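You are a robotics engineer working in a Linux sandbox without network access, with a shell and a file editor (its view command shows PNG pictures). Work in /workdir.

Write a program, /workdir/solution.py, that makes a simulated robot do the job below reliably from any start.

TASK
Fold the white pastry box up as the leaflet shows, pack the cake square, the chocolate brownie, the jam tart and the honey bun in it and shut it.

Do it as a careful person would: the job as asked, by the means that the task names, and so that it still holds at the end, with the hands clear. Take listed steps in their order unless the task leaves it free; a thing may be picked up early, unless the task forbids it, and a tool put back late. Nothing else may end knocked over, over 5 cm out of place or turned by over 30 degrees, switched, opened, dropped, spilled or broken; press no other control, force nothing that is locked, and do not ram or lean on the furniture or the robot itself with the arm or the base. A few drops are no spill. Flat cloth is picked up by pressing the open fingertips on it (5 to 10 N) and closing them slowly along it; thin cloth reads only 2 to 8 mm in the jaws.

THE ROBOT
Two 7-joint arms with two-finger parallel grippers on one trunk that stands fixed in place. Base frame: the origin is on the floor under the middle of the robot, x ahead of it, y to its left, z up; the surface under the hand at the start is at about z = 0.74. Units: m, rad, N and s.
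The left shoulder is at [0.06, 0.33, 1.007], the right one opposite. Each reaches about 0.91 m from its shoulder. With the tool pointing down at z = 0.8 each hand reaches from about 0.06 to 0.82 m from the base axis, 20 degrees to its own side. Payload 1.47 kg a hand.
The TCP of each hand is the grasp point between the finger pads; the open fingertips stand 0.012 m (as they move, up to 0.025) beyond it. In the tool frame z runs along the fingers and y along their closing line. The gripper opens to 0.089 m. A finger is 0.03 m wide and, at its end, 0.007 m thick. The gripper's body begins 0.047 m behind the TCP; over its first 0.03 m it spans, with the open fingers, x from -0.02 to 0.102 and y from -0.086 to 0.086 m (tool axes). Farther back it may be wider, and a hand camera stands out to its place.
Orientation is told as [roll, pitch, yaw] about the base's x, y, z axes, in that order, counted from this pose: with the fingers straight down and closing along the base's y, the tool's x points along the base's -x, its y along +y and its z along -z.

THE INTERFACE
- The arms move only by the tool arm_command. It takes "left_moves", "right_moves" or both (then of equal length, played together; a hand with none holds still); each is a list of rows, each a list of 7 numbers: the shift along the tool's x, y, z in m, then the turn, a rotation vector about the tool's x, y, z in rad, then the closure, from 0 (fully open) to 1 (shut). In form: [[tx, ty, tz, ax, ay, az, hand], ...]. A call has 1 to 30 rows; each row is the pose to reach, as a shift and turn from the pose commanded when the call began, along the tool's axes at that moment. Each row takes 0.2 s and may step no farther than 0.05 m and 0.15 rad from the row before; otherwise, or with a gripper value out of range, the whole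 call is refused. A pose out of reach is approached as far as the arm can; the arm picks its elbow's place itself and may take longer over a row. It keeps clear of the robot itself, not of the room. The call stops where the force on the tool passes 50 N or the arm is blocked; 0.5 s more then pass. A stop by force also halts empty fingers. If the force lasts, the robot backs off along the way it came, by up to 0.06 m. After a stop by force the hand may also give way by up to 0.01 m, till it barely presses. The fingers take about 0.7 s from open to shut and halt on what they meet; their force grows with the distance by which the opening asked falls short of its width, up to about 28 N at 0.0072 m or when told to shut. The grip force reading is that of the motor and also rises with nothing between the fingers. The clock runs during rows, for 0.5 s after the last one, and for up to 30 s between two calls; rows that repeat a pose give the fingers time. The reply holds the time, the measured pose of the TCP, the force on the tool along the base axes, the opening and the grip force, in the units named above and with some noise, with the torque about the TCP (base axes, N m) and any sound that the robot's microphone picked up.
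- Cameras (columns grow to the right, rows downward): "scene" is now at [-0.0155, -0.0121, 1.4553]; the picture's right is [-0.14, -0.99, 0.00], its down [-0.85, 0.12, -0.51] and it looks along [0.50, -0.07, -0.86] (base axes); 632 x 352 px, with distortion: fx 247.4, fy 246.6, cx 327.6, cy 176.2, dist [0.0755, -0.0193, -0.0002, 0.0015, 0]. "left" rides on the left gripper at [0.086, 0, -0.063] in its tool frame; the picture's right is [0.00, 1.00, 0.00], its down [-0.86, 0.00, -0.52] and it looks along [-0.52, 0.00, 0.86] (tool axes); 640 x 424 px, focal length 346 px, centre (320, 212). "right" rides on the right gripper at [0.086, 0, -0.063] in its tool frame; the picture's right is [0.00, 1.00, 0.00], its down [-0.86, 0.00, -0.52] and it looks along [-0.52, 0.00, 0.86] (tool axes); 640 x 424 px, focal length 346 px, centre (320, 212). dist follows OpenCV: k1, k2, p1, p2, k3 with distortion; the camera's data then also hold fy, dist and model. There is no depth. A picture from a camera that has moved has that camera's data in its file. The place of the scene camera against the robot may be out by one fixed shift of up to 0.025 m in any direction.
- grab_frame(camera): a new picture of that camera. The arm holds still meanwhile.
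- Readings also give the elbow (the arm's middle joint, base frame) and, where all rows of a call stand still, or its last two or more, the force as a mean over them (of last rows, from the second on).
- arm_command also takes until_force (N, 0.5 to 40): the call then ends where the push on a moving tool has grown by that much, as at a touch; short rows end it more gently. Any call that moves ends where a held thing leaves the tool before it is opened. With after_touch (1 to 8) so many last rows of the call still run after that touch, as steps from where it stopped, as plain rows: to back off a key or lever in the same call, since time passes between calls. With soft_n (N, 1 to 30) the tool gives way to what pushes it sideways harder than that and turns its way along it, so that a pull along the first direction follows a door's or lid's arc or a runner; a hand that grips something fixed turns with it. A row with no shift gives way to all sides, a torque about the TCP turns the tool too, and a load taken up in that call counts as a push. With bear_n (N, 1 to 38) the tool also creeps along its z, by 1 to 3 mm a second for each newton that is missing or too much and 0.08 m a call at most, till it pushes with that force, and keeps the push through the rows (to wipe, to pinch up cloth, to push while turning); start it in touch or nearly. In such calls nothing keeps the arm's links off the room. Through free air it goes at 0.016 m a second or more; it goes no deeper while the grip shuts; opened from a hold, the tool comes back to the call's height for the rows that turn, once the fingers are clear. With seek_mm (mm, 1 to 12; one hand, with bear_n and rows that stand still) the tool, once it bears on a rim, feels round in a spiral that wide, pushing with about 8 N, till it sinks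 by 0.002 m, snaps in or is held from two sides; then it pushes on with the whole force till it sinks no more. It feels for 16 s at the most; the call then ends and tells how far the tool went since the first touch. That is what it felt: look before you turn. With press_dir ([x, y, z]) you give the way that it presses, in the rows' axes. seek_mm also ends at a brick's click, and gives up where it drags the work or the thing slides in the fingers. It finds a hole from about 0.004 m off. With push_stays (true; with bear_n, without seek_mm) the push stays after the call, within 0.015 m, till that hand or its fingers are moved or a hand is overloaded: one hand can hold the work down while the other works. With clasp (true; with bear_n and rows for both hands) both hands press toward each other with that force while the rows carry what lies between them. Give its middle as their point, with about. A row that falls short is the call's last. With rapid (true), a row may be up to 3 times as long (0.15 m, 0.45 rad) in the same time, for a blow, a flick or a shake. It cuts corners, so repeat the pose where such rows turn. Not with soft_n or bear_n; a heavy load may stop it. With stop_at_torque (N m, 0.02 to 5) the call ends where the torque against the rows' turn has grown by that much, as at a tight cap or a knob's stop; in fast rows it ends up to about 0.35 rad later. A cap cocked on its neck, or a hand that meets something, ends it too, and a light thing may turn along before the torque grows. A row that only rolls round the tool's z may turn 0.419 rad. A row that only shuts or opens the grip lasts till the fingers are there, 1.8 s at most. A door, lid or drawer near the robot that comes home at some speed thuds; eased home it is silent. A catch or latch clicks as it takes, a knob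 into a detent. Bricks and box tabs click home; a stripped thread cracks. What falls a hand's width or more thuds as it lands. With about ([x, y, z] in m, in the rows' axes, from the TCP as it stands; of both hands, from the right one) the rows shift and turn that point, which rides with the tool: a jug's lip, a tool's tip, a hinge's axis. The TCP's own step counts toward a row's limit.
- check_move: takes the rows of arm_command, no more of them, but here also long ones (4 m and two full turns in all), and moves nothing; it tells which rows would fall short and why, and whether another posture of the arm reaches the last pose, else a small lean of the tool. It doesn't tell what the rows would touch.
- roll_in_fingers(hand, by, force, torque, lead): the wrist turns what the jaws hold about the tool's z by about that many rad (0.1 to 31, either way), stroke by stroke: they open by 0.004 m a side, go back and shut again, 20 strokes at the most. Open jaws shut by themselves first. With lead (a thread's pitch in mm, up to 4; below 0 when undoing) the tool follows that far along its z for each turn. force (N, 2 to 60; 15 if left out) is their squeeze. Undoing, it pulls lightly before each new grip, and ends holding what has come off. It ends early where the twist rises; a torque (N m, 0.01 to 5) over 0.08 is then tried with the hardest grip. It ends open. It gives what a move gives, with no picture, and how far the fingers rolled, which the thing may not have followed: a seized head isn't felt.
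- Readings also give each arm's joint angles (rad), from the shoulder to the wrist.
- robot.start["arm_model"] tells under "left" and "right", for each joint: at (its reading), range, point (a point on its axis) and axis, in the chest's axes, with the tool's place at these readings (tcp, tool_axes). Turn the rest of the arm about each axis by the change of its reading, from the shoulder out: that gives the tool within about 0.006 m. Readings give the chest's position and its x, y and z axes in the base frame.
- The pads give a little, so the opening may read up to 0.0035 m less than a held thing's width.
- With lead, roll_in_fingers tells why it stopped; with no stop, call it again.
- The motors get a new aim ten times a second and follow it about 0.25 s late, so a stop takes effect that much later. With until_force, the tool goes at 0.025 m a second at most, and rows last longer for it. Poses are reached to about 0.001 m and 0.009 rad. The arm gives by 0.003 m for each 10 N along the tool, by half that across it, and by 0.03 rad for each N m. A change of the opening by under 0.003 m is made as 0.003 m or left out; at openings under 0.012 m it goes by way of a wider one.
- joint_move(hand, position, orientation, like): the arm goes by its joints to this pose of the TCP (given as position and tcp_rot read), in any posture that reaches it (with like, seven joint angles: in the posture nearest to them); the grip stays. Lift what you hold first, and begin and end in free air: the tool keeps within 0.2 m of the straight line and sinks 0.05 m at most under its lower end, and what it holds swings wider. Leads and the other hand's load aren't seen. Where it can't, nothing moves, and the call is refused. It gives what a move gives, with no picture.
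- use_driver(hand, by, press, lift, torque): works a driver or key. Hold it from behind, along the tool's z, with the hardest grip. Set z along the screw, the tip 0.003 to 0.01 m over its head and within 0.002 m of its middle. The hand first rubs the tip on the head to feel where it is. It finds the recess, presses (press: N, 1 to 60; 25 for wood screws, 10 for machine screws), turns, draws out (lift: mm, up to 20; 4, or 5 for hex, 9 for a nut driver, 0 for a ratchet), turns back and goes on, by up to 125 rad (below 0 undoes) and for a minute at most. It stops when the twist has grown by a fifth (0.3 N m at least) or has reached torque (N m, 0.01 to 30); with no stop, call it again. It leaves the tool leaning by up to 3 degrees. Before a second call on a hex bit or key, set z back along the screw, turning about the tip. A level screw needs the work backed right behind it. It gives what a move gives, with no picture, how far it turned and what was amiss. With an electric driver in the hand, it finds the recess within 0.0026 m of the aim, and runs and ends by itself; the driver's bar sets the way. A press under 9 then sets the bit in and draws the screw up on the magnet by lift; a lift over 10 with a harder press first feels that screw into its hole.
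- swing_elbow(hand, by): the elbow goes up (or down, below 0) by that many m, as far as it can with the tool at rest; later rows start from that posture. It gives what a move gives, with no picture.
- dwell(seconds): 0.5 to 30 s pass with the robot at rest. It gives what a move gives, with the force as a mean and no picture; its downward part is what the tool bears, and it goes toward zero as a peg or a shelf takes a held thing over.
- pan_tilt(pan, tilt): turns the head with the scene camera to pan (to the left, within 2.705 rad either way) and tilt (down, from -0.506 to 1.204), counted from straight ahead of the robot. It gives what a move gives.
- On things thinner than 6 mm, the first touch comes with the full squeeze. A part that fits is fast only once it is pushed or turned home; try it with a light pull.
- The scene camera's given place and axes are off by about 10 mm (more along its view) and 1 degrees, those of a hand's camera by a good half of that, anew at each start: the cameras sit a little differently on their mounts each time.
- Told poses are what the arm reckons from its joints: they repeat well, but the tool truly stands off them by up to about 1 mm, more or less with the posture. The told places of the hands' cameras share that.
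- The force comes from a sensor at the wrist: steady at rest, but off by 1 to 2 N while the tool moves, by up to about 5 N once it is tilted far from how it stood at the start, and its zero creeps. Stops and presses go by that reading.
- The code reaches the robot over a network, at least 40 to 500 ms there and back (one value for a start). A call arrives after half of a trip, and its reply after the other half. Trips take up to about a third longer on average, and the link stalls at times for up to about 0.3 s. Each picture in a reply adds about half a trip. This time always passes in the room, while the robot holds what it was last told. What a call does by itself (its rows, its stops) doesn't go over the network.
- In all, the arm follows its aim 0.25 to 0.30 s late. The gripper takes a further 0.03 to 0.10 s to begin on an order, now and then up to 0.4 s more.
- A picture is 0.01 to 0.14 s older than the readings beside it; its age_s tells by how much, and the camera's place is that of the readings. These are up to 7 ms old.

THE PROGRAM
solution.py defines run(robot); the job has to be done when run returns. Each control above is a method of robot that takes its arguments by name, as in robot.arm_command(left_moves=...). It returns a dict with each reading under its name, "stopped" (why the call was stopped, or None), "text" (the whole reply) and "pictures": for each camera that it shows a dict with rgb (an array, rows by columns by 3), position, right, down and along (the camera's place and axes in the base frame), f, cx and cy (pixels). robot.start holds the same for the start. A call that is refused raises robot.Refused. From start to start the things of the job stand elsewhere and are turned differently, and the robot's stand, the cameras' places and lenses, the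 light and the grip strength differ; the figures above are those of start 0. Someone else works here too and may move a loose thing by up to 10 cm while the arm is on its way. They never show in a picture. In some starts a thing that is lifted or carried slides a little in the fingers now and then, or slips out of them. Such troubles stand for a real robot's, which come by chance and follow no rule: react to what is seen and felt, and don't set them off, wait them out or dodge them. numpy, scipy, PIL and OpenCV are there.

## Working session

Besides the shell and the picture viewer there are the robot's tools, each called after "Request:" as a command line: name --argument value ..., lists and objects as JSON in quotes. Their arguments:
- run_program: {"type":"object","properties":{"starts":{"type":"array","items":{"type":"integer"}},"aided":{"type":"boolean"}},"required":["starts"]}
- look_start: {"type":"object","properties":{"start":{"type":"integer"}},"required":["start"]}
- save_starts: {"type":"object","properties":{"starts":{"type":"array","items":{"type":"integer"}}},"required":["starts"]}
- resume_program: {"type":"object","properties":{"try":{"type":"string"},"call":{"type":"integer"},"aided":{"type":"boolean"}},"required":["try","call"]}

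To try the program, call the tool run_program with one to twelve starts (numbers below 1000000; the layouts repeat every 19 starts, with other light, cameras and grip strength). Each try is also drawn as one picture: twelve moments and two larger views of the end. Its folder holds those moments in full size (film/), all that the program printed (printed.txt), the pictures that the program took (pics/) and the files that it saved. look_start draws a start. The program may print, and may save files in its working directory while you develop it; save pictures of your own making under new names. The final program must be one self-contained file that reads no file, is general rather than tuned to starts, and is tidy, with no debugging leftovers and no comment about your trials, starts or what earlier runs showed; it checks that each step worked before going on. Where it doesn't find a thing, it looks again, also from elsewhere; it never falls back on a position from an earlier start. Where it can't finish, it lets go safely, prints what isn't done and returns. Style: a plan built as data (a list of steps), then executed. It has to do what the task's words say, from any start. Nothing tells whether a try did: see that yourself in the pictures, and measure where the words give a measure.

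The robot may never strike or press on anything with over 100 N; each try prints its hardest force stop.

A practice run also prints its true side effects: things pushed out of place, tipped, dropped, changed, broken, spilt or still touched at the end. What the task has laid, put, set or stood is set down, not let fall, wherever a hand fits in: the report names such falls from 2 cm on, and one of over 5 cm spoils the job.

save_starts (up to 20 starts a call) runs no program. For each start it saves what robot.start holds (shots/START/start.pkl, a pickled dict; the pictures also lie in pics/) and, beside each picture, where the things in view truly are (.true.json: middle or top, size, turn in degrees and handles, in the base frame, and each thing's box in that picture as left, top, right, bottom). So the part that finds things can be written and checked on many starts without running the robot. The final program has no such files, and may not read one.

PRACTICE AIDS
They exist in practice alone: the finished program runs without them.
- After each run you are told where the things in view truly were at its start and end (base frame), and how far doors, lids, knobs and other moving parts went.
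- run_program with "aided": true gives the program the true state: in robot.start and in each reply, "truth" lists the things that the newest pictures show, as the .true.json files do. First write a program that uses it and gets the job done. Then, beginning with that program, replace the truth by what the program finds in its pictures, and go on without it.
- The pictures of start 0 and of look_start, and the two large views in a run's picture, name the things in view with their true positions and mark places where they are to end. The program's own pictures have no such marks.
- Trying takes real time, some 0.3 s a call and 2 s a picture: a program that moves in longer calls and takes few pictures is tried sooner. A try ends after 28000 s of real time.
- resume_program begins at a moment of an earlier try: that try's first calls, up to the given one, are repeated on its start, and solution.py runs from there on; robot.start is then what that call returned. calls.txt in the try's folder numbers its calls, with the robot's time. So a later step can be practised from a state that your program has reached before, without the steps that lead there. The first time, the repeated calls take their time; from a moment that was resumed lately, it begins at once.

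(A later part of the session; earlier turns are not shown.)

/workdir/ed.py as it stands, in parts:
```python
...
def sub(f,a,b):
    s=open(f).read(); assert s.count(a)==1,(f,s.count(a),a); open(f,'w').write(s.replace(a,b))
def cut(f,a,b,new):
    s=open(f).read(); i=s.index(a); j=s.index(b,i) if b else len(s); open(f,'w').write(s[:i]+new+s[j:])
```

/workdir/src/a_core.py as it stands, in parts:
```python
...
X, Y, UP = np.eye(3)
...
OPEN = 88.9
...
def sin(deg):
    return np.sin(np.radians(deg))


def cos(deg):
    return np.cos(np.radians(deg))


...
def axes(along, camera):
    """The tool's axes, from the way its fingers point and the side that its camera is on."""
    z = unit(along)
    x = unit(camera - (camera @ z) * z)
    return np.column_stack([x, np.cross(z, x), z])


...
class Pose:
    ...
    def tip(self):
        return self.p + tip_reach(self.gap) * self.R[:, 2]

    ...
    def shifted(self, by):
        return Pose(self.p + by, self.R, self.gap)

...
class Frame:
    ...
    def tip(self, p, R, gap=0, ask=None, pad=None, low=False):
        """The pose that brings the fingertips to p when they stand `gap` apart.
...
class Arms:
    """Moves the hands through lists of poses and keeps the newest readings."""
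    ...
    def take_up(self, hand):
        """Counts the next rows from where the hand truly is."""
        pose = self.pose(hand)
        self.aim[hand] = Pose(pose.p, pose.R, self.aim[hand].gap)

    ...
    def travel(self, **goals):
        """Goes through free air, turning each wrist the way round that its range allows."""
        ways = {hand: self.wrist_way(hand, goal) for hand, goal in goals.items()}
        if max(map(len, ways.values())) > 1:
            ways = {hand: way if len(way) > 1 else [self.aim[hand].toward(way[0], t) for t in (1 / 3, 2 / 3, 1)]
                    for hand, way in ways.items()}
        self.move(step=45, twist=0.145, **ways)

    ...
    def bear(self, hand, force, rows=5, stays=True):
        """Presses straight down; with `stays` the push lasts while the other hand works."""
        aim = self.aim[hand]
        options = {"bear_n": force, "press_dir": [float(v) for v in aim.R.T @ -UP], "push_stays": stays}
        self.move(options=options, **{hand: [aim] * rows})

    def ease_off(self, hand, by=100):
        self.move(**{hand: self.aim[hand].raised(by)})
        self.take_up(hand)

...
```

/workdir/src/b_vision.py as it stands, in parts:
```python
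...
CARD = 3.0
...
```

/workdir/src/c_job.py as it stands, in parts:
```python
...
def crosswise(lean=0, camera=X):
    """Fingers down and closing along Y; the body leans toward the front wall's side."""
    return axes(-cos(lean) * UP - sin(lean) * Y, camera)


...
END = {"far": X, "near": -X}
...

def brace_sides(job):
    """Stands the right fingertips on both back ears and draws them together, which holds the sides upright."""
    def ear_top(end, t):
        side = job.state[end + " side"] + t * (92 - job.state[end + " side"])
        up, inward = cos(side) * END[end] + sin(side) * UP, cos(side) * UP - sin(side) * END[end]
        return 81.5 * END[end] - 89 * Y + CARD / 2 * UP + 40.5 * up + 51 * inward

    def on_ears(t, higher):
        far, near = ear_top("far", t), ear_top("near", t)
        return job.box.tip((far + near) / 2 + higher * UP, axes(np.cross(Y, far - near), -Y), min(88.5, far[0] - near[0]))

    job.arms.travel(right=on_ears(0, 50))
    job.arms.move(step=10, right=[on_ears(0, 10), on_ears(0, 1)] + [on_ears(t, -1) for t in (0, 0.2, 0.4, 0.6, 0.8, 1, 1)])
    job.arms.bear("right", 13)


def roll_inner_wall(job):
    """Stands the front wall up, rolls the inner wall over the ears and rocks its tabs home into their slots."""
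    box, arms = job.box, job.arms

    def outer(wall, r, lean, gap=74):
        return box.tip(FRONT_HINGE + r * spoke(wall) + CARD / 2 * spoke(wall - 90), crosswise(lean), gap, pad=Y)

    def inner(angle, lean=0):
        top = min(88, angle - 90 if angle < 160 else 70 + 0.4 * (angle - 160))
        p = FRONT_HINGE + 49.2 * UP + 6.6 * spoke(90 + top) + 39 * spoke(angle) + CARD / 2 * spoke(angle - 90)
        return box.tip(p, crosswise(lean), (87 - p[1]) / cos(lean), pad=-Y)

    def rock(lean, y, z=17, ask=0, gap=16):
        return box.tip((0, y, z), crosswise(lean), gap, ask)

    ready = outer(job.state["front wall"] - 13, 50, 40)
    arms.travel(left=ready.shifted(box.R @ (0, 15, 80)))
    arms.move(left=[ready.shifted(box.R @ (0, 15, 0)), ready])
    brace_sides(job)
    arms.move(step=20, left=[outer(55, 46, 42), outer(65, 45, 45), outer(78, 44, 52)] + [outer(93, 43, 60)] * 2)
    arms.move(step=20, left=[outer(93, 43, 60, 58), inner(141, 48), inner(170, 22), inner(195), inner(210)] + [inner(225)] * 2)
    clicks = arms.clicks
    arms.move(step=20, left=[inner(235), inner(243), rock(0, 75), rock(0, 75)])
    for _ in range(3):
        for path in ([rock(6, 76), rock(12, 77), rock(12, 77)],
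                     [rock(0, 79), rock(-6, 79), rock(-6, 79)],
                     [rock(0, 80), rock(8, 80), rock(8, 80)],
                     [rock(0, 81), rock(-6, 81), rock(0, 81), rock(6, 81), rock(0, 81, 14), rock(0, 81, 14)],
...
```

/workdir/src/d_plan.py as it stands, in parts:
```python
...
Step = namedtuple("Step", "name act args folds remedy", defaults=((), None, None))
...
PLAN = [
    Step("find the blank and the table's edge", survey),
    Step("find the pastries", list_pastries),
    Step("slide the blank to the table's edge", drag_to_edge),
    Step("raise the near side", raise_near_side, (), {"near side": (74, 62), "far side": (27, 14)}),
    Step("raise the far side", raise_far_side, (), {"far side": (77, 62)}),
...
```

```bash
cd /workdir && for r in runs/05[3-9]* runs/06*; do [ -f $r/log.txt ] && { echo -n "$(basename $r): "; grep -A8 '^== 11' $r/log.txt | grep -E 'roll_inner_w:(19|20)' | cut -c1-150 | sed 's/roll_inner_w//' | paste -sd'|'; }; done
```

```text
053_start17:    123 :19 L[-1,67,77]F[0,3,0]g74/1 fw=88 d[-1,-2]+0 |   124 :20 L[1,67,30]F[-1,-2,3]g36/1 fw=90 wt=98 iw=29 d[-1,-4]+0 stopped in row 14 (left hand): the held thing left the tool; the command|   125 :20 L[1,69,26]F[-1,-1,5]g36/0 iw=36 d[-1,-4]+0 
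054_start17: 
055_start16: 
055_start6: 
055_start7: 
057_start7: 
058_start16:    136 :19 L[1,68,76]F[0,3,-1]g74/1.1 fw=90 d[0,0]-1 |   137 :20 L[2,69,27]F[1,1,4]g36/0.8 wt=96 iw=33 d[0,-1]-1 
058_start17:    133 :19 L[0,68,77]F[1,3,1]g75/0.7 fbe=92 fw=90 d[0,0]+0 |   134 :20 L[2,69,29]F[1,0,0]g34/2.3 wt=94 iw=37 d[0,-1]+0 stopped in row 14 (left hand): the held thing left the tool; the commanded pose|   135 :20 L[1,69,27]F[1,-1,3]g37/0.8 wt=96 iw=35 d[0,-1]+0 
058_start6:    149 :19 L[1,67,76]F[0,0,-1]g73/0 fs=77 fw=54 d[2,-30]+1 stops so far: 2, the hardest at 55 N|   150 :20 L[0,69,24]F[0,0,0]g36/0 fw=48 d[2,-37]+1 stops so far: 2, the hardest at 55 N
058_start7:    148 :19 L[0,67,77]F[-1,0,1]g74/0 fs=74 fw=51 d[1,-33]-0 |   149 :20 L[0,69,25]F[-1,0,0]g36/0 fw=46 d[1,-37]-0 
059_start0:    125 :19 L[0,68,77]F[0,2,1]g74/1.1 fw=90 d[0,-1]-0 |   126 :20 L[1,67,28]F[-1,-1,5]g35/1.1 nbe=86 wt=98 iw=34 d[1,-4]-0 
059_start12:    166 :19 L[-1,69,77]F[-2,3,-2]g75/1.3 fw=86 d[1,-1]+0 |   167 :20 L[1,69,28]F[0,0,1]g35/2.4 fw=90 wt=99 iw=31 d[1,-1]+0 stopped in row 14 (left hand): the held thing left the tool; the commande|   168 :20 L[1,69,27]F[0,0,5]g34/1.3  d[1,-1]+0 
059_start6:    153 :19 L[0,67,77]F[0,2,-1]g74/1.4 fw=89 d[0,-1]-0 stops so far: 3, the hardest at 51 N|   154 :20 L[1,67,29]F[1,0,0]g35/3.3 ffe=92 nfe=92 wt=98 iw=30 d[1,-3]-0 stops so far: 3, the hardest at 51 N | stopped in row 14 (left ha|   155 :20 L[1,67,28]F[0,-1,4]g34/1.5 iw=33 d[1,-3]-0 stops so far: 3, the hardest at 51 N
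059_start7:    127 :19 L[0,69,77]F[0,1,0]g76/0.8 fw=86 d[1,-2]-0 |   128 :20 L[1,69,28]F[-1,-1,5]g36/1.1 fw=90 wt=98 iw=30 d[1,-3]-0 
060_start0:    125 :19 L[0,67,76]F[1,1,0]g74/1.5 fw=89 d[1,-1]-0 |   126 :20 L[1,67,29]F[0,-2,2]g36/0.4 wt=98 iw=29 d[1,-3]-0 stopped in row 14 (left hand): the held thing left the tool; the commanded pos|   127 :20 L[1,69,26]F[0,-2,4]g36/1.2 iw=34 d[1,-3]-0 
061_start0:    125 :19 L[0,67,77]F[1,1,0]g74/0.8 R[3,-88,32]F[0,0,13]g60/2.5 fw=90 d[1,-1]-0 |   126 :20 L[1,67,29]F[0,-2,2]g36/1.0 R[4,-87,29]F[0,0,11]g61/2.5 fbe=94 nbe=94 wt=98 iw=29 d[1,-3]-0 stopped in row 14 (left hand): the h|   127 :20 L[1,69,26]F[0,-2,4]g36/1.5 R[4,-88,28]F[0,0,11]g61/2.8 iw=35 d[1,-3]-0 
064_start6: 
065_start0: 
066_start1:    126 :19 L[0,67,76]F[-2,1,0]g73/0.9 fw=90 d[0,-2]+0 stops so far: 1, the hardest at 50 N|   127 :20 L[1,64,41]F[-7,3,23]g55/27 ffe=124 fbe=111 fw=81 wt=90 iw=14 d[-1,-5]-1 stops so far: 1, the hardest at 50 N
066_start2:    126 :19 L[-1,68,77]F[0,4,2]g74/1.0 fw=89 d[0,-1]-0 |   127 :20 L[1,68,28]F[0,-2,2]g36/1.1 fbe=93 nbe=93 wt=95 iw=34 d[0,-2]-0 stopped in row 14 (left hand): the held thing left the tool; the|   128 :20 L[1,69,26]F[1,0,4]g36/0.6 wt=97 d[0,-2]-0 
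066_start3:    140 :19 L[0,68,77]F[-1,2,0]g74/1.2 fw=88 d[0,-1]+0 |   141 :20 L[2,68,30]F[-1,0,2]g36/0 nbe=94 fw=90 wt=98 iw=27 d[0,-2]+0 stopped in row 14 (left hand): the held thing left the tool; the co|   142 :20 L[1,68,25]F[1,-1,2]g37/1.5 iw=33 d[0,-2]+0 
066_start4:    132 :19 L[0,68,77]F[0,3,0]g74/1.0 fw=89 d[0,-1]+0 |   133 :20 L[1,68,28]F[0,-1,6]g36/1.5 fbe=94 nbe=93 wt=99 iw=32 d[0,-3]+0 
066_start5:    120 :19 L[0,67,76]F[1,0,-1]g74/0.9 fw=90 d[0,-2]-0 |   121 :20 L[2,68,29]F[0,0,0]g35/2.1 wt=91 iw=38 d[1,-4]-0 stopped in row 14 (left hand): the held thing left the tool; the commanded pose|   122 :20 L[2,68,27]F[2,-1,3]g35/0 wt=95 d[1,-4]-0 
066_start6:    127 :19 L[0,67,76]F[-1,2,-1]g75/1.2 fw=90 d[0,0]-0 |   128 :20 L[0,65,27]F[0,-1,2]g36/0.5 ns=89 fbe=95 nbe=104 wt=88 iw=43 d[-2,-5]-1 stopped in row 14 (left hand): the held thing left the t|   129 :20 L[0,70,24]F[-1,-2,2]g36/0.7 nfe=90 fw=88 wt=93 iw=45 d[-2,-4]-1 
```

```bash
cd /workdir && cat src/x_exp.py; ls runs/066_start1* runs/066_start1*/film | head -40; cat > src/x_exp.py <<'E'

BOTH = True
_move = Arms.move
def move(A, step=35, twist=0.12, options=None, on_slip=None, **paths):
    f = sys._getframe(1)
    n = f.f_lineno - f.f_code.co_firstlineno
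    if f.f_code.co_name == 'roll_inner_wall' and n == 20:
        rows = A.rows(paths, step, twist)['left']
        for i in range(0, len(rows), 2):
            _move(A, step, twist, left=rows[i:i + 2])
        raise SystemExit
    _move(A, step, twist, options, on_slip, **paths)
Arms.move = move
E
./mk dev from=066_start1:11 to=11 cheat=0 exp=x_exp.py
```

```text
def exp(job):
    arms=job.arms
    for name,R,gap in (('vert',axes(-UP,-Y),0),('tilt8',axes(-cos(8)*UP+sin(8)*Y,-Y),0),('gap6',axes(-UP,-Y),6)):
        n=0
        for k in range(7):
            xy=(3*k-9,-55+k)
            arms.travel(right=job.box.tip((*xy,30),R,gap,low=True))
            arms.move(right=[job.box.tip((*xy,z),R,gap,low=True) for z in (20,6)])
            try: arms.bear('right',20)
            except Failed: n+=1
            arms.ease_off('right',25)
        log('RESULT',name,n)
PLAN[7]=Step('exp',exp)
runs/066_start1:
calls.txt
film
film.png
jobs.pkl
log.txt
pics
printed.txt
solution.py
views.pkl

runs/066_start1/film:
00_0s.png
01_19s.png
02_53s.png
03_78s.png
04_100s.png
05_127s.png
06_170s.png
07_215s.png
08_267s.png
09_332s.png
10_438s.png
11_517s.png
resume 066_start1 call 120
```

```bash
cd /workdir && sed -i 's/raise SystemExit/raise KeyError/' src/x_exp.py && ./mk dev from=066_start1:11 to=11 cheat=0 exp=x_exp.py
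```

```text
resume 066_start1 call 120
```

Request:
resume_program --try "066_start1" --call 120 --aided true

```text
start 1: the program ran to its end; ended at 309 s after 14 calls; force stops 1, the hardest at 50 N; side effects: bake box front is still touched; bake box inner is still touched; bake box right back ear is still touched; bake box left back ear is still touched; picture: runs/067_start1/film.png
truly, at the start (base frame, m): white pastry box middle [0.439, -0.166, 0.741], turned 164.0 degrees; cake square middle [0.362, 0.241, 0.752], turned 145.0 degrees; white pastry box inside top [0.439, -0.167, 0.743], turned 164.0 degrees; chocolate brownie middle [0.438, 0.163, 0.751], turned -160.0 degrees; jam tart middle [0.544, 0.113, 0.75], turned -88.0 degrees; honey bun middle [0.319, 0.035, 0.752], turned 121.0 degrees; white pastry box front wall middle [0.47, -0.059, 0.741], turned to -0.0 degrees (shut 90.0, open 0.0); white pastry box wall top middle [0.478, -0.032, 0.741], turned to -0.0 degrees (shut 90.0, open 0.0); white pastry box inner wall middle [0.486, -0.006, 0.741], turned to 0.0 degrees (shut 90.0, open 0.0); white pastry box right front ear middle [0.369, -0.028, 0.741], turned to -0.0 degrees (shut 90.0, open 0.0); white pastry box left front ear middle [0.572, -0.087, 0.741], turned to -0.0 degrees (shut 90.0, open 0.0); white pastry box right side middle [0.337, -0.136, 0.741], turned to 0.0 degrees (shut 90.0, open 0.0); white pastry box left side middle [0.541, -0.195, 0.741], turned to 0.0 degrees (shut 90.0, open 0.0); white pastry box back wall middle [0.408, -0.272, 0.741], turned to -0.0 degrees (shut 90.0, open 0.0); white pastry box right back ear middle [0.307, -0.243, 0.741], turned to 0.0 degrees (shut 90.0, open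 0.0); white pastry box left back ear middle [0.51, -0.301, 0.741], turned to 0.0 degrees (shut 90.0, open 0.0)
truly, at the end (base frame, m): white pastry box middle [0.379, -0.182, 0.741], turned 178.0 degrees; cake square middle [0.362, 0.241, 0.752], turned 145.0 degrees; white pastry box inside top [0.379, -0.184, 0.743], turned 178.0 degrees; chocolate brownie middle [0.438, 0.163, 0.751], turned -160.0 degrees; jam tart middle [0.544, 0.113, 0.75], turned -88.0 degrees; honey bun middle [0.319, 0.035, 0.752], turned 121.0 degrees; white pastry box inner wall middle [0.381, -0.125, 0.79], turned to 11.2 degrees (shut 90.0, open 0.0); white pastry box wall top middle [0.383, -0.097, 0.791], turned to 85.3 degrees (shut 90.0, open 0.0); white pastry box back wall middle [0.374, -0.293, 0.743], turned to 4.0 degrees (shut 90.0, open 0.0); white pastry box front wall middle [0.383, -0.095, 0.766], turned to 87.5 degrees (shut 90.0, open 0.0); white pastry box left back ear middle [0.43, -0.261, 0.765], turned to 104.7 degrees (shut 90.0, open 0.0); white pastry box right back ear middle [0.322, -0.257, 0.765], turned to 103.5 degrees (shut 90.0, open 0.0); white pastry box left front ear middle [0.442, -0.123, 0.766], turned to 136.3 degrees (shut 90.0, open 0.0); white pastry box right front ear middle [0.319, -0.119, 0.765], turned to 141.0 degrees (shut 90.0, open 0.0); white pastry box left side middle [0.46, -0.186, 0.766], turned to 91.3 degrees (shut 90.0, open 0.0); white pastry box right side middle [0.298, -0.179, 0.766], turned to 91.6 degrees (shut 90.0, open 0.0)
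truly, parts that move: white pastry box front wall turns from 90 (shut) to 0 (open) degrees: -0 at the start, -0 to 93 on the way, 87.5 at the end; white pastry box wall top turns from 90 (shut) to 0 (open) degrees: -0 at the start, -0 to 90.4 on the way, 85.3 at the end; white pastry box inner wall turns from 90 (shut) to 0 (open) degrees: 0 at the start, 0 to 11.2 on the way, 11.2 at the end; white pastry box right front ear turns from 90 (shut) to 0 (open) degrees: -0 at the start, -4.5 to 172 on the way, 141 at the end; white pastry box left front ear turns from 90 (shut) to 0 (open) degrees: -0 at the start, -14.3 to 172 on the way, 136.3 at the end; white pastry box right side turns from 90 (shut) to 0 (open) degrees: 0 at the start, 0 to 137.9 on the way, 91.6 at the end; white pastry box left side turns from 90 (shut) to 0 (open) degrees: 0 at the start, 0 to 141.4 on the way, 91.3 at the end; white pastry box back wall turns from 90 (shut) to 0 (open) degrees: -0 at the start, -0 to 25 on the way, 4 at the end
Could not roll the inner wall over the ears: dev. Not done: roll the inner wall over the ears; raise the back wall; fold the lid's wings and flap; square the wings; pack the chocolate brownie; pack the honey bun; pack the jam tart; pack the cake square; slide the box to the middle; shut the lid
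```

```bash
cd /workdir && W=170 ./lg 067 11 | sed 's/stops so far.*//' | head -24
```

```text
== 11 roll the inner wall over the ears after call 120 t=276.8
   121 move:8 L[0,114,132]F[-1,-1,-1]g74/0 R[16,-150,205]F[0,0,0]g89/0 fs=77 d[-1,-1]+0 
   122 move:8 L[0,100,52]F[-1,-1,0]g74/0 R[16,-150,205]F[0,0,0]g89/0  d[-1,-1]+0 
   123 move:8 L[0,100,52]F[-1,-1,0]g74/0 R[-2,-89,105]F[0,0,0]g89/0  d[-1,-1]+0 
   124 move:8 L[0,100,52]F[-2,-1,0]g74/0 R[1,-88,42]F[-1,0,7]g59/0.8 fs=91 ns=92 d[0,-1]+0 
   125 move:8 L[0,100,52]F[-1,-1,0]g74/0 R[2,-88,39]F[0,0,10]g60/2.7  d[0,-1]+0 
   126 move:8 L[0,68,76]F[-2,0,0]g74/0.9 R[3,-88,32]F[0,0,11]g61/2.5 fw=88 d[-1,-2]+0 
   127 move:6 L[1,70,65]F[-2,-1,0]g57/7 R[0,-89,20]F[-1,1,2]g58/0 fs=78 ns=75 fbe=120 nbe=119 fw=61 wt=64 iw=4 d[0,-20]+0 
   128 move:6 L[-1,70,66]F[-1,-1,-1]g57/7 R[0,-89,20]F[-1,0,1]g58/0 fbe=124 nbe=121 fw=57 wt=67 d[-1,-23]+0 
   129 move:6 L[0,68,59]F[-1,-1,0]g56/13 R[0,-89,20]F[0,0,0]g58/0 fw=54 wt=81 iw=7 d[-1,-23]+0 
   130 move:6 L[-1,65,55]F[-1,-2,0]g55/15 R[0,-89,20]F[0,1,1]g58/0 ffe=93 nfe=96 nbe=118 fw=59 wt=87 iw=9 d[-2,-20]+0 
   131 move:6 L[-2,64,50]F[-3,-1,0]g55/22 R[0,-89,20]F[1,0,1]g58/0 fs=80 ns=78 ffe=113 nfe=116 fbe=116 nbe=109 fw=73 d[-3,-10]-1 
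   132 move:6 L[0,64,47]F[0,0,1]g55/27 R[0,-89,19]F[0,0,0]g58/0 fs=87 ns=87 ffe=130 nfe=134 fbe=105 nbe=105 fw=84 d[-1,-2]+0 
   133 move:6 L[0,62,44]F[-4,3,16]g55/28 R[0,-89,19]F[0,0,0]g58/0 fs=91 ns=92 ffe=136 nfe=141 nbe=103 fw=87 d[-2,0]+0 
   134 move:6 L[0,62,44]F[-6,2,27]g55/27 R[0,-89,19]F[0,0,0]g58/0  d[-2,0]+0 
FAILED KeyError() Traceback (most recent call last):
  File "solution.py", line 1550, in carry_out
    try: _carry_out(job, step)
         ~~~~~~~~~~^^^^^^^^^^^
  File "solution.py", line 1445, in carry_out
    step.act(job, *step.args)
    ~~~~~~~~^^^^^^^^^^^^^^^^^
  File "solution.py", line 1090, in roll_inner_wall
    arms.move(step=20, left=[outer(93, 43, 60, 58), inner(141, 48), inner(170, 22), inner(195), inner(210)] + [inner(225)] * 2)
```

View /workdir/runs/067_start1/film.png

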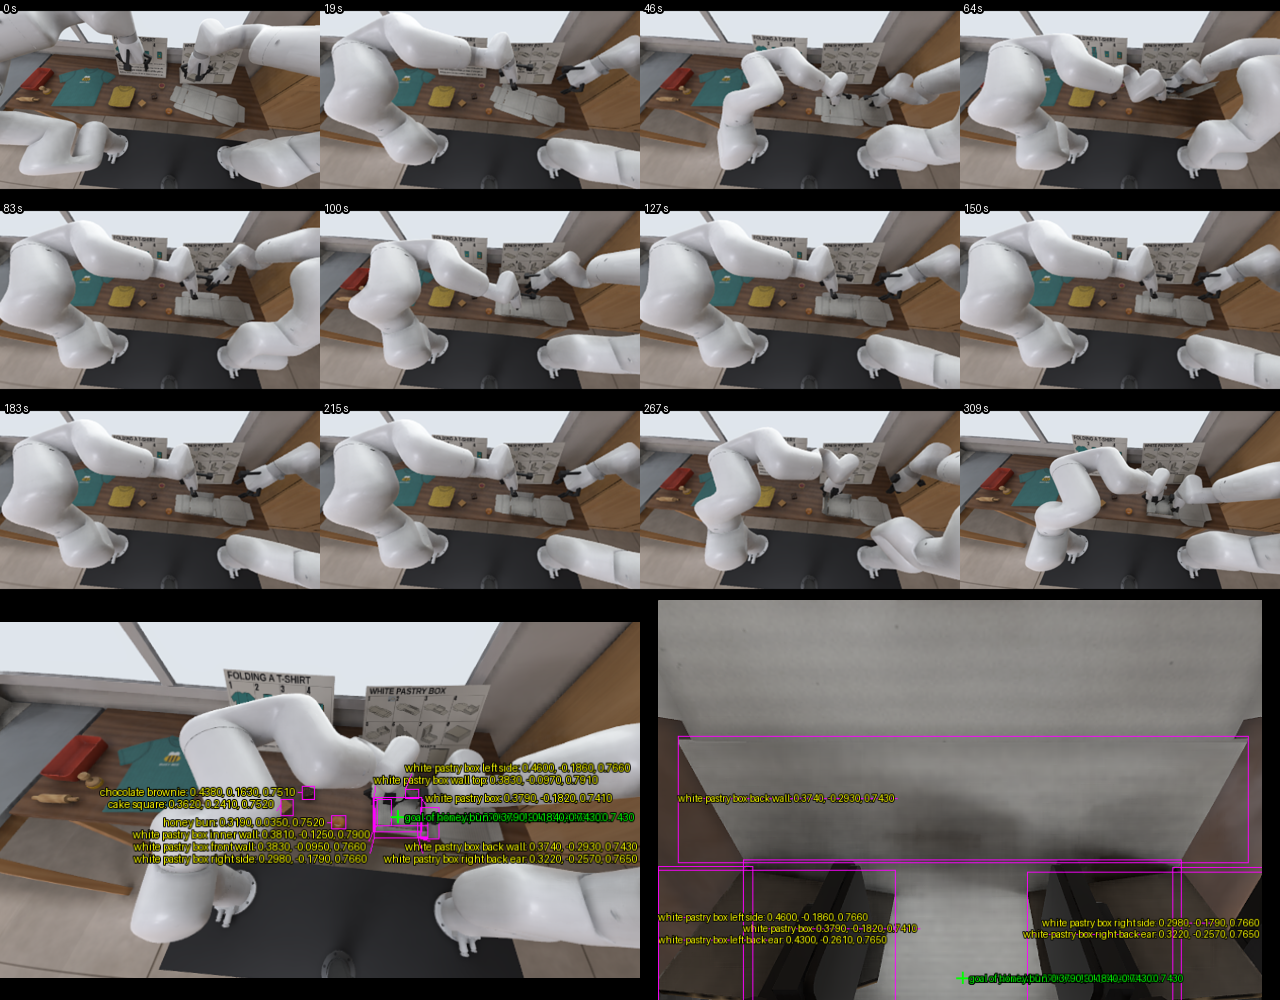

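```bash
cd /workdir
sed -n 1,75p src/b_vision.py; cat ed.py
```

```text
# ----------------------------------------------------------------------- the blank's panels

CARD = 3.0
Panel = namedtuple("Panel", "name parent pivot axis outline")


def blank_panels():
    """The flat blank. Each panel turns about `axis` through `pivot`; above 0 it folds inward."""
    def both(half):
        return half + [(-x, y) for x, y in half[::-1]]

    def band(name, parent, half):
        y = half[0][1]
        return Panel(name, parent, (0, y), np.sign(y) * X, both(half))

    panels = [Panel("base", None, (0, 0), X, both([(81.5, -86.5), (81.5, 86.6)])),
              band("front wall", "base", [(83, 86.6), (83, 135.8)]),
              band("wall top", "front wall", [(79.3, 135.8), (79.3, 142.4)]),
              band("inner wall", "wall top", [(79.3, 142.4), (76.3, 188.5)]),
              band("back wall", "base", [(82, -86.5), (82, -135.7)]),
              band("lid", "back wall", [(76.7, -135.7), (76.7, -298.5)]),
              band("flap", "lid", [(73.5, -298.5), (61.5, -340.5)])]
    for end, s in (("far", 1), ("near", -1)):
        def mirrored(points):
            return [(s * x, y) for x, y in points]

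        side = end + " side"
        panels += [
            Panel(side, "base", (s * 81.5, 0), -s * Y, mirrored([(81.5, -83.2), (131, -83.2), (131, 83.2), (81.5, 83.2)])),
            Panel(end + " front ear", side, (0, 83.2), X,
                  mirrored([(84.5, 83.2), (129.5, 83.2), (129.5, 123), (119.5, 141.7), (84.5, 141.7)])),
            Panel(end + " back ear", side, (0, -83.2), -X,
                  mirrored([(84.5, -83.2), (129.5, -83.2), (129.5, -123), (119.5, -141.7), (84.5, -141.7)])),
            Panel(end + " wing", "lid", (s * 76.7, 0), -s * Y,
                  mirrored([(76.7, -142), (87, -146), (99, -156), (111, -173), (118, -188), (118, -278), (76.7, -293.5)]))]
    return panels


PANELS = blank_panels()
NUMBER = {panel.name: i for i, panel in enumerate(PANELS)}


def panel_sides(panel):
    """Yields the two ends and the outward normal of each side of a panel."""
    corners = np.array([(*corner, CARD / 2) for corner in panel.outline])
    for a, b in zip(corners, np.roll(corners, -1, axis=0)):
        normal = unit(np.cross(b - a, UP))
        yield a, b, normal * np.sign(normal @ (a - corners.mean(axis=0)))


def rim_samples(spacing=5.0):
    """Points along all panels' rims: their panel, place, outward normal, and whether the rim is cut."""
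    samples = []
    for i, panel in enumerate(PANELS):
        hinges = [other for other in PANELS[1:] if panel.name in (other.name, other.parent)]
        for a, b, normal in panel_sides(panel):
            cut = not any(abs(h.axis @ normal) < 0.01 and abs((a[:2] - h.pivot) @ normal[:2]) < 0.5 for h in hinges)
            count = int(np.linalg.norm(b - a) / spacing)
            samples += [(i, a + (b - a) * (k + 0.5) / count, normal, cut) for k in range(count)]
    return [np.array(column) for column in zip(*samples)]


RIM_PANEL, RIM_POINT, RIM_OUT, RIM_CUT = rim_samples()
PANEL_BOUNDS = [np.array([(*normal, normal @ a) for a, _, normal in panel_sides(panel)]) for panel in PANELS]


def place_panels(state):
    """The rotations and shifts that take the flat panels to their places in the room."""
    R, t = np.empty((len(PANELS), 3, 3)), np.empty((len(PANELS), 3))
    R[0], t[0] = turn(UP, state["yaw"]), (state["x"], state["y"], 0)
    for i, panel in enumerate(PANELS[1:], 1):
        k, fold, pivot = NUMBER[panel.parent], turn(panel.axis, state[panel.name]), np.array([*panel.pivot, CARD / 2])
        R[i], t[i] = R[k] @ fold, t[k] + R[k] @ (pivot - fold @ pivot)
    return R, t
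A,B,B2,C,D='/workdir/src/a_core.py','/workdir/src/b_vision.py','/workdir/src/b2_things.py','/workdir/src/c_job.py','/workdir/src/d_plan.py'
def sub(f,a,b):
    s=open(f).read(); assert s.count(a)==1,(f,s.count(a),a); open(f,'w').write(s.replace(a,b))
def cut(f,a,b,new):
    s=open(f).read(); i=s.index(a); j=s.index(b,i) if b else len(s); open(f,'w').write(s[:i]+new+s[j:])
```

```bash
cd /workdir && cat > /tmp/e.py <<'E'
from ed import *
cut(C,'def brace_sides(job):','def roll_inner_wall(job):','''def brace_sides(job):
    """Draws the sides upright by their front ears, then stands the open right fingers on the back ears to keep them so."""
    box, arms = job.box, job.arms

    def ear_top(end, t):
        side = job.state[end + " side"] + t * (92 - job.state[end + " side"])
        up, inward = cos(side) * END[end] + sin(side) * UP, cos(side) * UP - sin(side) * END[end]
        return 81.5 * END[end] + 83 * Y + CARD / 2 * UP + 40.5 * up + 51 * inward

    def on_front_ears(t, higher):
        far, near = ear_top("far", t), ear_top("near", t)
        return box.tip((far + near) / 2 + higher * UP, axes(np.cross(Y, far - near), Y), min(88.5, far[0] - near[0]))

    def on_back_ears(higher):
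        return box.tip((0, -83, 49.5 + higher), axes(-UP, -Y), OPEN)

    arms.travel(left=on_front_ears(0, 70), right=on_back_ears(70))
    arms.move(left=on_front_ears(0, 12), right=on_back_ears(20))
    arms.move(step=10, left=[on_front_ears(0, 1)] + [on_front_ears(t, -1) for t in (0, 0.2, 0.4, 0.6, 0.8, 1, 1)],
              right=[on_back_ears(z) for z in (20, 20, 20, 17, 14, 10, 4, 0)])
    arms.bear("right", 18)
    arms.ease_off("left", 85)


''')
sub(C,'''    arms.travel(left=ready.shifted(box.R @ (0, 15, 80)))
    arms.move(left=[ready.shifted(box.R @ (0, 15, 0)), ready])
    brace_sides(job)
''','''    brace_sides(job)
    arms.travel(left=ready.shifted(box.R @ (0, 15, 80)))
    arms.move(left=[ready.shifted(box.R @ (0, 15, 0)), ready])
''')
E
python3 /tmp/e.py 2>&1 || (cp /tmp/e.py ./e_.py && python3 e_.py); echo 'BOTH = True' > src/x_exp.py; OMP_NUM_THREADS=1 timeout 280 python3 sim.py 1 7 16 2>&1 | tail -12; ./mk dev from=066_start1:11 to=11 cheat=0 exp=x_exp.py
```

```text
## 1 edge 255 box 439,-166 work y -201 pack 420,-160 leaf 0.579 calls,rows [200, 1705]
   
## 7 edge 305 box 520,-183 work y -283 pack 420,-213 leaf 0.653 calls,rows [200, 1709]
   
## 16 edge 205 box 382,-308 work y -285 pack 392,-214 leaf 0.540 calls,rows [200, 1707]
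   
resume 066_start1 call 120
```

Request:
resume_program --try "066_start1" --call 120 --aided true

```text
start 1: the program ran to its end; ended at 646 s after 177 calls; force stops 0; side effects: none; picture: runs/068_start1/film.png
truly, at the start (base frame, m): white pastry box middle [0.439, -0.166, 0.741], turned 164.0 degrees; cake square middle [0.362, 0.241, 0.752], turned 145.0 degrees; white pastry box inside top [0.439, -0.167, 0.743], turned 164.0 degrees; chocolate brownie middle [0.438, 0.163, 0.751], turned -160.0 degrees; jam tart middle [0.544, 0.113, 0.75], turned -88.0 degrees; honey bun middle [0.319, 0.035, 0.752], turned 121.0 degrees; white pastry box front wall middle [0.47, -0.059, 0.741], turned to -0.0 degrees (shut 90.0, open 0.0); white pastry box wall top middle [0.478, -0.032, 0.741], turned to -0.0 degrees (shut 90.0, open 0.0); white pastry box inner wall middle [0.486, -0.006, 0.741], turned to 0.0 degrees (shut 90.0, open 0.0); white pastry box right front ear middle [0.369, -0.028, 0.741], turned to -0.0 degrees (shut 90.0, open 0.0); white pastry box left front ear middle [0.572, -0.087, 0.741], turned to -0.0 degrees (shut 90.0, open 0.0); white pastry box right side middle [0.337, -0.136, 0.741], turned to 0.0 degrees (shut 90.0, open 0.0); white pastry box left side middle [0.541, -0.195, 0.741], turned to 0.0 degrees (shut 90.0, open 0.0); white pastry box back wall middle [0.408, -0.272, 0.741], turned to -0.0 degrees (shut 90.0, open 0.0); white pastry box right back ear middle [0.307, -0.243, 0.741], turned to 0.0 degrees (shut 90.0, open 0.0); white pastry box left back ear middle [0.51, -0.301, 0.741], turned to 0.0 degrees (shut 90.0, open 0.0)
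truly, at the end (base frame, m): white pastry box middle [0.407, -0.188, 0.741], turned 179.0 degrees; cake square middle [0.362, 0.241, 0.752], turned 145.0 degrees; white pastry box inside top [0.407, -0.19, 0.743], turned 179.0 degrees; chocolate brownie middle [0.438, 0.163, 0.751], turned -160.0 degrees; jam tart middle [0.544, 0.113, 0.75], turned -88.0 degrees; honey bun middle [0.319, 0.035, 0.752], turned 121.0 degrees; white pastry box inner wall middle [0.409, -0.094, 0.793], turned to 66.1 degrees (shut 90.0, open 0.0); white pastry box wall top middle [0.409, -0.071, 0.783], turned to 45.9 degrees (shut 90.0, open 0.0); white pastry box right front ear middle [0.352, -0.104, 0.771], turned to 89.0 degrees (shut 90.0, open 0.0); white pastry box front wall middle [0.409, -0.086, 0.761], turned to 50.6 degrees (shut 90.0, open 0.0); white pastry box left front ear middle [0.466, -0.106, 0.771], turned to 90.0 degrees (shut 90.0, open 0.0); white pastry box left back ear middle [0.465, -0.269, 0.77], turned to 97.6 degrees (shut 90.0, open 0.0); white pastry box right side middle [0.322, -0.187, 0.766], turned to 80.4 degrees (shut 90.0, open 0.0); white pastry box right back ear middle [0.347, -0.269, 0.77], turned to 92.7 degrees (shut 90.0, open 0.0); white pastry box left side middle [0.493, -0.19, 0.766], turned to 80.0 degrees (shut 90.0, open 0.0); white pastry box lid middle [0.403, -0.405, 0.75], turned to -1.2 degrees (shut 90.0, open 0.0)
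truly, parts that move: white pastry box front wall turns from 90 (shut) to 0 (open) degrees: -0 at the start, -0 to 90.9 on the way, 50.6 at the end; white pastry box wall top turns from 90 (shut) to 0 (open) degrees: -0 at the start, -0 to 91.8 on the way, 45.9 at the end; white pastry box inner wall turns from 90 (shut) to 0 (open) degrees: 0 at the start, 0 to 119.8 on the way, 66.1 at the end; white pastry box right front ear turns from 90 (shut) to 0 (open) degrees: -0 at the start, -0 to 103.8 on the way, 89 at the end; white pastry box left front ear turns from 90 (shut) to 0 (open) degrees: -0 at the start, -0 to 106.2 on the way, 90 at the end; white pastry box right side turns from 90 (shut) to 0 (open) degrees: 0 at the start, 0 to 92.1 on the way, 80.4 at the end; white pastry box left side turns from 90 (shut) to 0 (open) degrees: 0 at the start, 0 to 92 on the way, 80 at the end; white pastry box back wall turns from 90 (shut) to 0 (open) degrees: -0 at the start, -0 to 4.7 on the way, 4.4 at the end
Could not roll the inner wall over the ears: dev. Not done: roll the inner wall over the ears; raise the back wall; fold the lid's wings and flap; square the wings; pack the chocolate brownie; pack the honey bun; pack the jam tart; pack the cake square; slide the box to the middle; shut the lid
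```

```bash
cd /workdir && W=170 ./lg 068 11 | sed 's/stops so far[^|]*//' | head -44
```

```text
== 11 roll the inner wall over the ears after call 120 t=276.8
   121 brace_sides:16 L[-2,82,126]F[0,0,0]g89/0 R[0,-83,119]F[0,0,0]g89/0 fs=77 d[-1,-1]+0 
   122 brace_sides:17 L[-2,82,67]F[0,-1,0]g89/0 R[-1,-83,69]F[0,0,0]g89/0  d[-1,-1]+0 
   123 brace_sides:18 L[1,81,43]F[0,0,6]g58/0 R[0,-83,49]F[0,0,0]g89/0 fs=92 ns=92 d[-1,-1]+0 
   124 brace_sides:20 L[1,81,43]F[0,0,6]g58/0 R[1,-82,47]F[-5,-2,17]g89/1.5  d[-1,-1]+0 
   125 brace_sides:21 L[0,83,123]F[0,-1,0]g58/0 R[1,-82,47]F[-5,-1,17]g89/1.1  d[0,-1]+0 
   126 roll_inner_w:17 L[0,115,133]F[-2,-1,0]g73/0 R[2,-82,47]F[-4,-1,17]g89/0.8  d[0,-1]+0 
   127 roll_inner_w:18 L[-1,99,52]F[-1,-1,0]g73/0 R[2,-82,47]F[-4,1,19]g89/1.1  d[0,-1]+0 
   128 roll_inner_w:19 L[0,68,76]F[-1,1,-1]g73/0.6 R[2,-82,47]F[-4,-2,19]g89/1.2 fw=90 d[0,-1]+0 
   129 roll_inner_w:20 L[2,69,28]F[-1,4,8]g36/8 R[2,-82,47]F[-3,-2,19]g89/0.4 wt=85 iw=45 d[1,-1]+0 
   130 roll_inner_w:22 L[2,77,21]F[-2,6,8]g20/28 R[2,-82,47]F[-3,-2,19]g89/0.5 wt=92 iw=67 d[1,-1]+0 
   131 roll_inner_w:32 L[2,78,23]F[0,5,9]g17/20 R[2,-82,47]F[-2,-2,18]g89/0.8 wt=84 iw=80 d[1,-2]+0 
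   132 roll_inner_w:32 L[2,78,22]F[-1,5,8]g19/24 R[2,-82,47]F[-2,-2,18]g89/0.6 ffe=93 nfe=93 wt=80 iw=84 d[1,-2]+0 
   133 roll_inner_w:32 L[3,80,22]F[1,2,8]g13/27 R[3,-82,47]F[-2,-1,18]g89/0.7 ffe=90 nfe=90 wt=72 iw=102 d[1,-2]+0 
   134 roll_inner_w:32 L[3,81,21]F[0,4,12]g9/26 R[3,-82,47]F[-2,-1,17]g89/0.7 wt=68 iw=112 d[1,-3]+0 
   135 roll_inner_w:32 L[0,76,15]F[0,0,0]g26/0 R[3,-82,47]F[-2,-1,17]g89/0.7 iw=96 d[1,-3]+0 
   136 roll_inner_w:32 L[0,82,14]F[0,-2,3]g9/28 R[3,-82,47]F[-2,-1,17]g89/1.0 iw=110 d[2,-2]+0 
   137 roll_inner_w:32 L[1,82,14]F[-3,4,6]g12/28 R[3,-82,47]F[-1,-1,17]g89/1.0  d[2,-3]+0 
   138 roll_inner_w:32 L[1,82,14]F[-1,4,6]g12/28 R[3,-82,47]F[-1,-1,17]g89/0.8  d[2,-3]+0 
   139 roll_inner_w:32 L[0,78,14]F[3,0,-5]g15/28 R[3,-82,47]F[-2,-1,17]g89/1.4 wt=61 d[2,-3]+0 
   140 roll_inner_w:32 L[1,80,20]F[0,8,5]g10/28 R[3,-83,47]F[-2,-3,18]g89/0.5 fbe=104 nbe=99 wt=65 iw=115 tilt=2 d[2,-4]+0 
   141 roll_inner_w:32 L[-1,79,15]F[2,-4,-5]g13/28 R[3,-82,47]F[-2,0,17]g90/1.4 fbe=102 wt=60 tilt=0 d[1,-3]+0 
   142 roll_inner_w:32 L[-1,81,15]F[-2,1,2]g9/28 R[3,-82,47]F[-2,-1,18]g90/1.3 wt=61 iw=118 d[2,-3]+0 
   143 roll_inner_w:32 L[0,75,15]F[0,0,0]g26/0 R[3,-82,47]F[-2,-1,18]g90/1.5 iw=101 d[2,-3]+0 
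   144 roll_inner_w:32 L[0,81,12]F[1,-3,1]g9/28 R[3,-82,47]F[-2,-1,18]g90/1.8 wt=65 iw=115 d[2,-3]+0 
   145 roll_inner_w:32 L[0,82,14]F[-2,4,6]g12/28 R[3,-82,47]F[-2,-2,18]g90/1.6  d[2,-3]+0 
   146 roll_inner_w:32 L[1,82,14]F[-1,4,6]g12/28 R[3,-82,47]F[-2,-1,17]g90/1.3  d[3,-3]+0 
   147 roll_inner_w:32 L[0,78,13]F[2,-3,-7]g15/28 R[3,-82,47]F[-2,0,17]g90/2.0 wt=57 d[2,-3]+0 
   148 roll_inner_w:32 L[1,80,20]F[-1,8,4]g10/28 R[4,-83,47]F[-2,-4,20]g90/1.8 fbe=103 nbe=99 wt=60 iw=120 tilt=2 d[3,-3]+0 
   149 roll_inner_w:32 L[-1,79,13]F[2,-4,-7]g13/28 R[4,-82,47]F[-2,-1,18]g90/1.9 fbe=99 nbe=96 wt=57 tilt=0 d[2,-3]+0 
   150 roll_inner_w:32 L[0,82,14]F[1,2,-1]g9/28 R[4,-82,47]F[-2,0,18]g90/2.5 wt=60 d[2,-2]+0 
   151 roll_inner_w:32 L[0,76,15]F[0,0,0]g26/0 R[4,-82,46]F[-2,-1,17]g90/2.2 fw=89 iw=101 d[2,-2]+0 
   152 roll_inner_w:32 L[0,82,12]F[1,-1,1]g9/28 R[4,-82,47]F[-2,0,17]g90/2.3 wt=64 iw=116 d[3,-2]+0 
   153 roll_inner_w:32 L[1,83,13]F[-3,5,7]g12/28 R[4,-82,47]F[-2,-2,17]g90/1.7  d[3,-2]+0 
   154 roll_inner_w:32 L[0,83,14]F[-1,5,7]g12/28 R[4,-82,47]F[-1,-1,17]g90/2.6  d[3,-2]+0 
   155 roll_inner_w:35 L[0,82,62]F[0,0,0]g0/23 R[4,-82,46]F[-1,-2,17]g90/2.8 iw=97 d[3,-2]+0 
   156 roll_inner_w:37 L[0,80,52]F[-8,8,25]g0/22 R[4,-82,46]F[-2,-2,19]g90/2.0 wt=74 iw=83 d[3,-2]+0 
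   157 roll_inner_w:38 L[-1,82,119]F[0,0,0]g0/22 R[4,-82,46]F[-1,1,17]g90/2.9 wt=71 d[3,-2]+0 
   158 roll_inner_w:39 L[0,81,119]F[0,-1,0]g0/23 R[0,-82,54]F[0,0,0]g89/0 fs=81 ns=81 fw=50 wt=47 iw=66 d[2,-2]+0 | stopped in row 5 
   159 roll_inner_w:39 L[0,81,119]F[0,-1,0]g0/23 R[0,-82,66]F[0,0,0]g89/0  d[2,-2]+0 
   160 roll_inner_w:40 L[0,81,119]F[0,-1,0]g0/23 R[0,-83,147]F[0,0,0]g89/0  d[2,-2]+0 
   161 look_down:4 L[-2,83,194]F[-1,0,0]g89/0 R[17,-151,209]F[0,0,0]g89/0  d[2,-2]+0 
  true fs=80 ns=80 ffe=90 nfe=89 fbe=97 nbe=93 fw=50 wt=46 iw=66 x=383 y=-184 yaw=-2 | err ffe=14.1 nfe=14.8 fw=6.0 iw=-65.3
   165 brace_sides:16 L[0,83,121]F[-1,0,0]g77/0 R[1,-83,119]F[0,0,0]g89/0  d[0,-1]+0 
```

```bash
cd /workdir; for r in runs/05[3-9]* runs/06[0-6]*; do [ -f $r/log.txt ] && grep -q 'click' $r/log.txt && { echo -n "$(basename $r): "; sed -n '/^== 11 /,/^== 12 /p' $r/log.txt | grep -E 'roll_inner_w:(22|3[0-7])' | sed -E 's/ R\[[^ ]*//; s/^ +[0-9]+ roll_inner_w:[0-9]+ L[^g]*//; s/ d\[[^ ]*//; s/stops so far[^|]*//; s/\|? ?stopped in row.*tool;.*/S/; s/(ffe|nfe|fbe|nbe|fs|ns)=[0-9]+ ?//g; s/\/[0-9.]+//; s/heard: //' | cut -c1-40 | paste -sd'|' | tr -s ' '; }; done; sed -n '/^def roll_inner_wall/,/^# ----/p' src/c_job.py | sed -n 17,45p
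```

```text
053_start17: g21 fw=89 wt=96 iw=64 |g15 wt=74 iw=96 |g16 fw=91 wt=71 iw=100 |g12 wt=68 iw=108 |g10 wt=77 iw=104 |g26 iw=101 |g10 |g12 click, click|g12 |g0 |g0 wt=90 iw=89 |g0 | 138 roll_inner_w:35 
058_start16: g21 iw=60 |g19 iw=63 |g20 fw=90 wt=90 iw=69 |g18 fw=89 wt=88 iw=74 |g13 wt=73 iw=99 |g26 wt=75 iw=83 |g10 fw=90 wt=70 iw=110 |g12 wt=76 iw=104 |g12 wt=80 iw=101 click, click|g0 tilt=0 |g0 wt=90 iw=89 
058_start17: g21 iw=61 |g19 wt=94 iw=66 |g20 fw=90 wt=88 iw=72 |g16 fw=89 wt=80 iw=86 |g10 wt=70 iw=109 |g26 |g9 iw=110 |g13 wt=79 iw=101 click, click|g12 |g0 bw=0 tilt=0 |g0 wt=90 iw=89 
059_start0: g20 wt=94 iw=65 |g14 wt=73 iw=98 |g15 wt=71 iw=101 |g12 wt=67 iw=109 |g10 wt=76 iw=105 |g26 iw=102 |g10 |g12 click, click|g11 |g0 |g0 wt=91 iw=88 
059_start12: g22 wt=97 iw=60 |g20 iw=64 |g21 fw=90 wt=89 iw=71 |g15 fw=89 wt=76 iw=93 |g10 iw=105 |g26 iw=102 |g10 |g12 click, click|g12 |g0 |g0 wt=91 iw=88 
059_start6: g21 wt=97 iw=60 |g19 iw=64 |g20 fw=91 wt=89 iw=71 |g13 wt=72 iw=102 |g9 iw=110 |g26 iw=107 |g10 |g12 wt=76 iw=104 |g12 wt=80 iw=101 click, click | |g0 |g0 wt=90 iw=89 
059_start7: g20 wt=94 iw=65 |g14 wt=73 iw=98 |g11 wt=71 iw=109 |g13 |g10 wt=80 iw=100 click, click|g26 |g10 |g12 tilt=2 |g12 |g0 |g0 wt=90 iw=89 
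060_start0: g21 fw=89 wt=96 iw=64 |g15 wt=74 iw=97 |g15 fw=91 wt=71 iw=101 |g12 wt=67 iw=108 |g10 wt=76 iw=105 |g26 iw=102 |g10 |g12 wt=80 iw=101 tilt=2 click, click|g12 |g0 |g0 wt=91 iw=88 |g10 |g12 wt=89 tilt=5 |g10 tilt=1 |g10 bw=-1 tilt=5 |g10 bw=1 tilt=0 |g26 |g9 |g11 tilt=2 |g11 |g12 wt=86 bw=-1 tilt=5 |g10 bw=3 tilt=3 |g10 bw=-2 |g9 bw=2 tilt=1 |g26 |g9 |g11 tilt=2 |g11 |g12 wt=84 bw=-1 tilt=5 |g10 bw=3 tilt=3 |g10 bw=-2 |g9 bw=2 tilt=1 |g26 |g9 |g12 tilt=2 |g11 |g0 tilt=0 |g0 wt=89 iw=90 |g10 iw=93 |g14 wt=86 |g11 wt=88 |g12 wt=86 |g10 |g26 |g10 |g12 |g12 |g15 wt=84 |g10 bw=3 tilt=2 |g12 wt=84 bw=0 tilt=0 |g10 |g26 |g10 |g12 |g12 |g16 wt=84 |g10 bw=3 tilt=3 |g13 wt=82 bw=1 tilt=1 |g10 |g26 |g10 |g12 |g12 |g0 |g0 wt=90 iw=89 
061_start0: g21 wt=95 iw=64 |g15 wt=73 iw=98 |g11 wt=69 iw=111 |g12 wt=68 iw=108 |g10 wt=77 iw=103 |g26 iw=101 |g9 |g12 click, click|g12 |g0 |g0 wt=90 iw=89 
066_start2: g21 wt=95 iw=64 |g19 wt=93 iw=68 |g20 fw=90 wt=87 iw=74 |g16 fw=89 wt=81 iw=86S|g16 |g12 wt=71 iw=103 |g26 fw=88 wt=69 iw=89 |g9 fw=90 iw=110 |g12 wt=77 iw=104 |g12 wt=80 iw=101 click, click|g0 |g0 wt=90 iw=89 
066_start3: g21 wt=96 iw=62 |g20 |g21 fw=90 wt=89 iw=70 |g17 fw=89 wt=83 iw=83 |g10 wt=70 iw=109 |g26 wt=72 |g9 wt=73 |g12 wt=77 iw=103 |g12 wt=79 iw=101 click, click|g0 |g0 wt=91 iw=88 
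066_start4: g21 wt=96 iw=62 |g19 wt=94 iw=67 |g20 fw=91 wt=88 iw=73 |g12 wt=70 iw=104 |g9 iw=110 |g26 |g9 |g12 wt=75 iw=105 |g12 wt=80 iw=101 click, click|g0 tilt=0 |g0 wt=89 iw=90 
066_start5: g21 iw=63 |g19 wt=93 iw=67 |g20 fw=91 wt=88 iw=73 |g13 wt=73 iw=100 |g10 wt=76 iw=105 |g26 iw=102 |g10 |g12 wt=80 iw=101 click, click|g12 |g0 iw=98 |g0 wt=89 iw=90 
066_start6: g19 wt=87 iw=76 |g14 wt=70 iw=102 |g11 wt=73 iw=107 |g12 tilt=2 |g9 wt=78 iw=103 tilt=0 |g26 |g9 |g12 click, click|g12 |g0 tilt=0 |g0 wt=87 iw=92 
    brace_sides(job)
    arms.travel(left=ready.shifted(box.R @ (0, 15, 80)))
    arms.move(left=[ready.shifted(box.R @ (0, 15, 0)), ready])
    arms.move(step=20, left=[outer(55, 46, 42), outer(65, 45, 45), outer(78, 44, 52)] + [outer(93, 43, 60)] * 2)
    arms.move(step=20, left=[outer(93, 43, 60, 58), inner(141, 48), inner(170, 22), inner(195), inner(210)] + [inner(225)] * 2)
    clicks = arms.clicks
    arms.move(step=20, left=[inner(235), inner(243), rock(0, 75), rock(0, 75)])
    for _ in range(3):
        for path in ([rock(6, 76), rock(12, 77), rock(12, 77)],
                     [rock(0, 79), rock(-6, 79), rock(-6, 79)],
                     [rock(0, 80), rock(8, 80), rock(8, 80)],
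                     [rock(0, 81), rock(-6, 81), rock(0, 81), rock(6, 81), rock(0, 81, 14), rock(0, 81, 14)],
                     [rock(0, 76, 15, 26)] * 3,
                     [rock(0, 83, 11, 20, 10)] + [rock(0, 83, 11, 0, 10)] * 3,
                     [rock(-8, 83, 11, 0, 10)] * 2,
                     [rock(lean, 83, 11, 0, 10) for lean in (0, 4, -8, -8)]):
            arms.move(step=20, left=path)
        if arms.clicks >= clicks + 2:
            break
    arms.move(step=30, left=[rock(0, 83, 11, 26, 10)] * 3 + [rock(0, 83, 75, 26, 10)] + [rock(0, 82, 75, 0, 10)] * 3
              + [rock(0, 82, 60, 0, 10)])
    arms.bear("left", 25, rows=8, stays=False)
    arms.ease_off("left", 80)
    arms.move(step=4, right=arms.aim["right"].raised(20))
    arms.ease_off("right", 80)
    if arms.clicks >= clicks + 2:
        job.state.update({"wall top": 89.0, "inner wall": 90.0})
```

```bash
cd /workdir
cat > src/x_exp.py <<'E'

def exp(job):
    box, arms = job.box, job.arms
    def rock(lean, y, z=17, ask=0, gap=16):
        return box.tip((0, y, z), crosswise(lean), gap, ask)
    arms.aim['left'] = rock(0, 76, 15, 26); arms.take_up('right')
    arms.move(step=20, left=[rock(0, 82, 14, 20, 10)] + [rock(0, 82, 14, 0, 10)] * 3)
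    for f in (12, 20, 28, 35):
        arms.bear('left', f, rows=6, stays=False)
        if arms.clicks >= 2: break
PLAN[11] = Step('exp', exp)
E
./mk dev from=068_start1:11 to=11 cheat=0 exp=x_exp.py
```

```text
resume 068_start1 call 120
```

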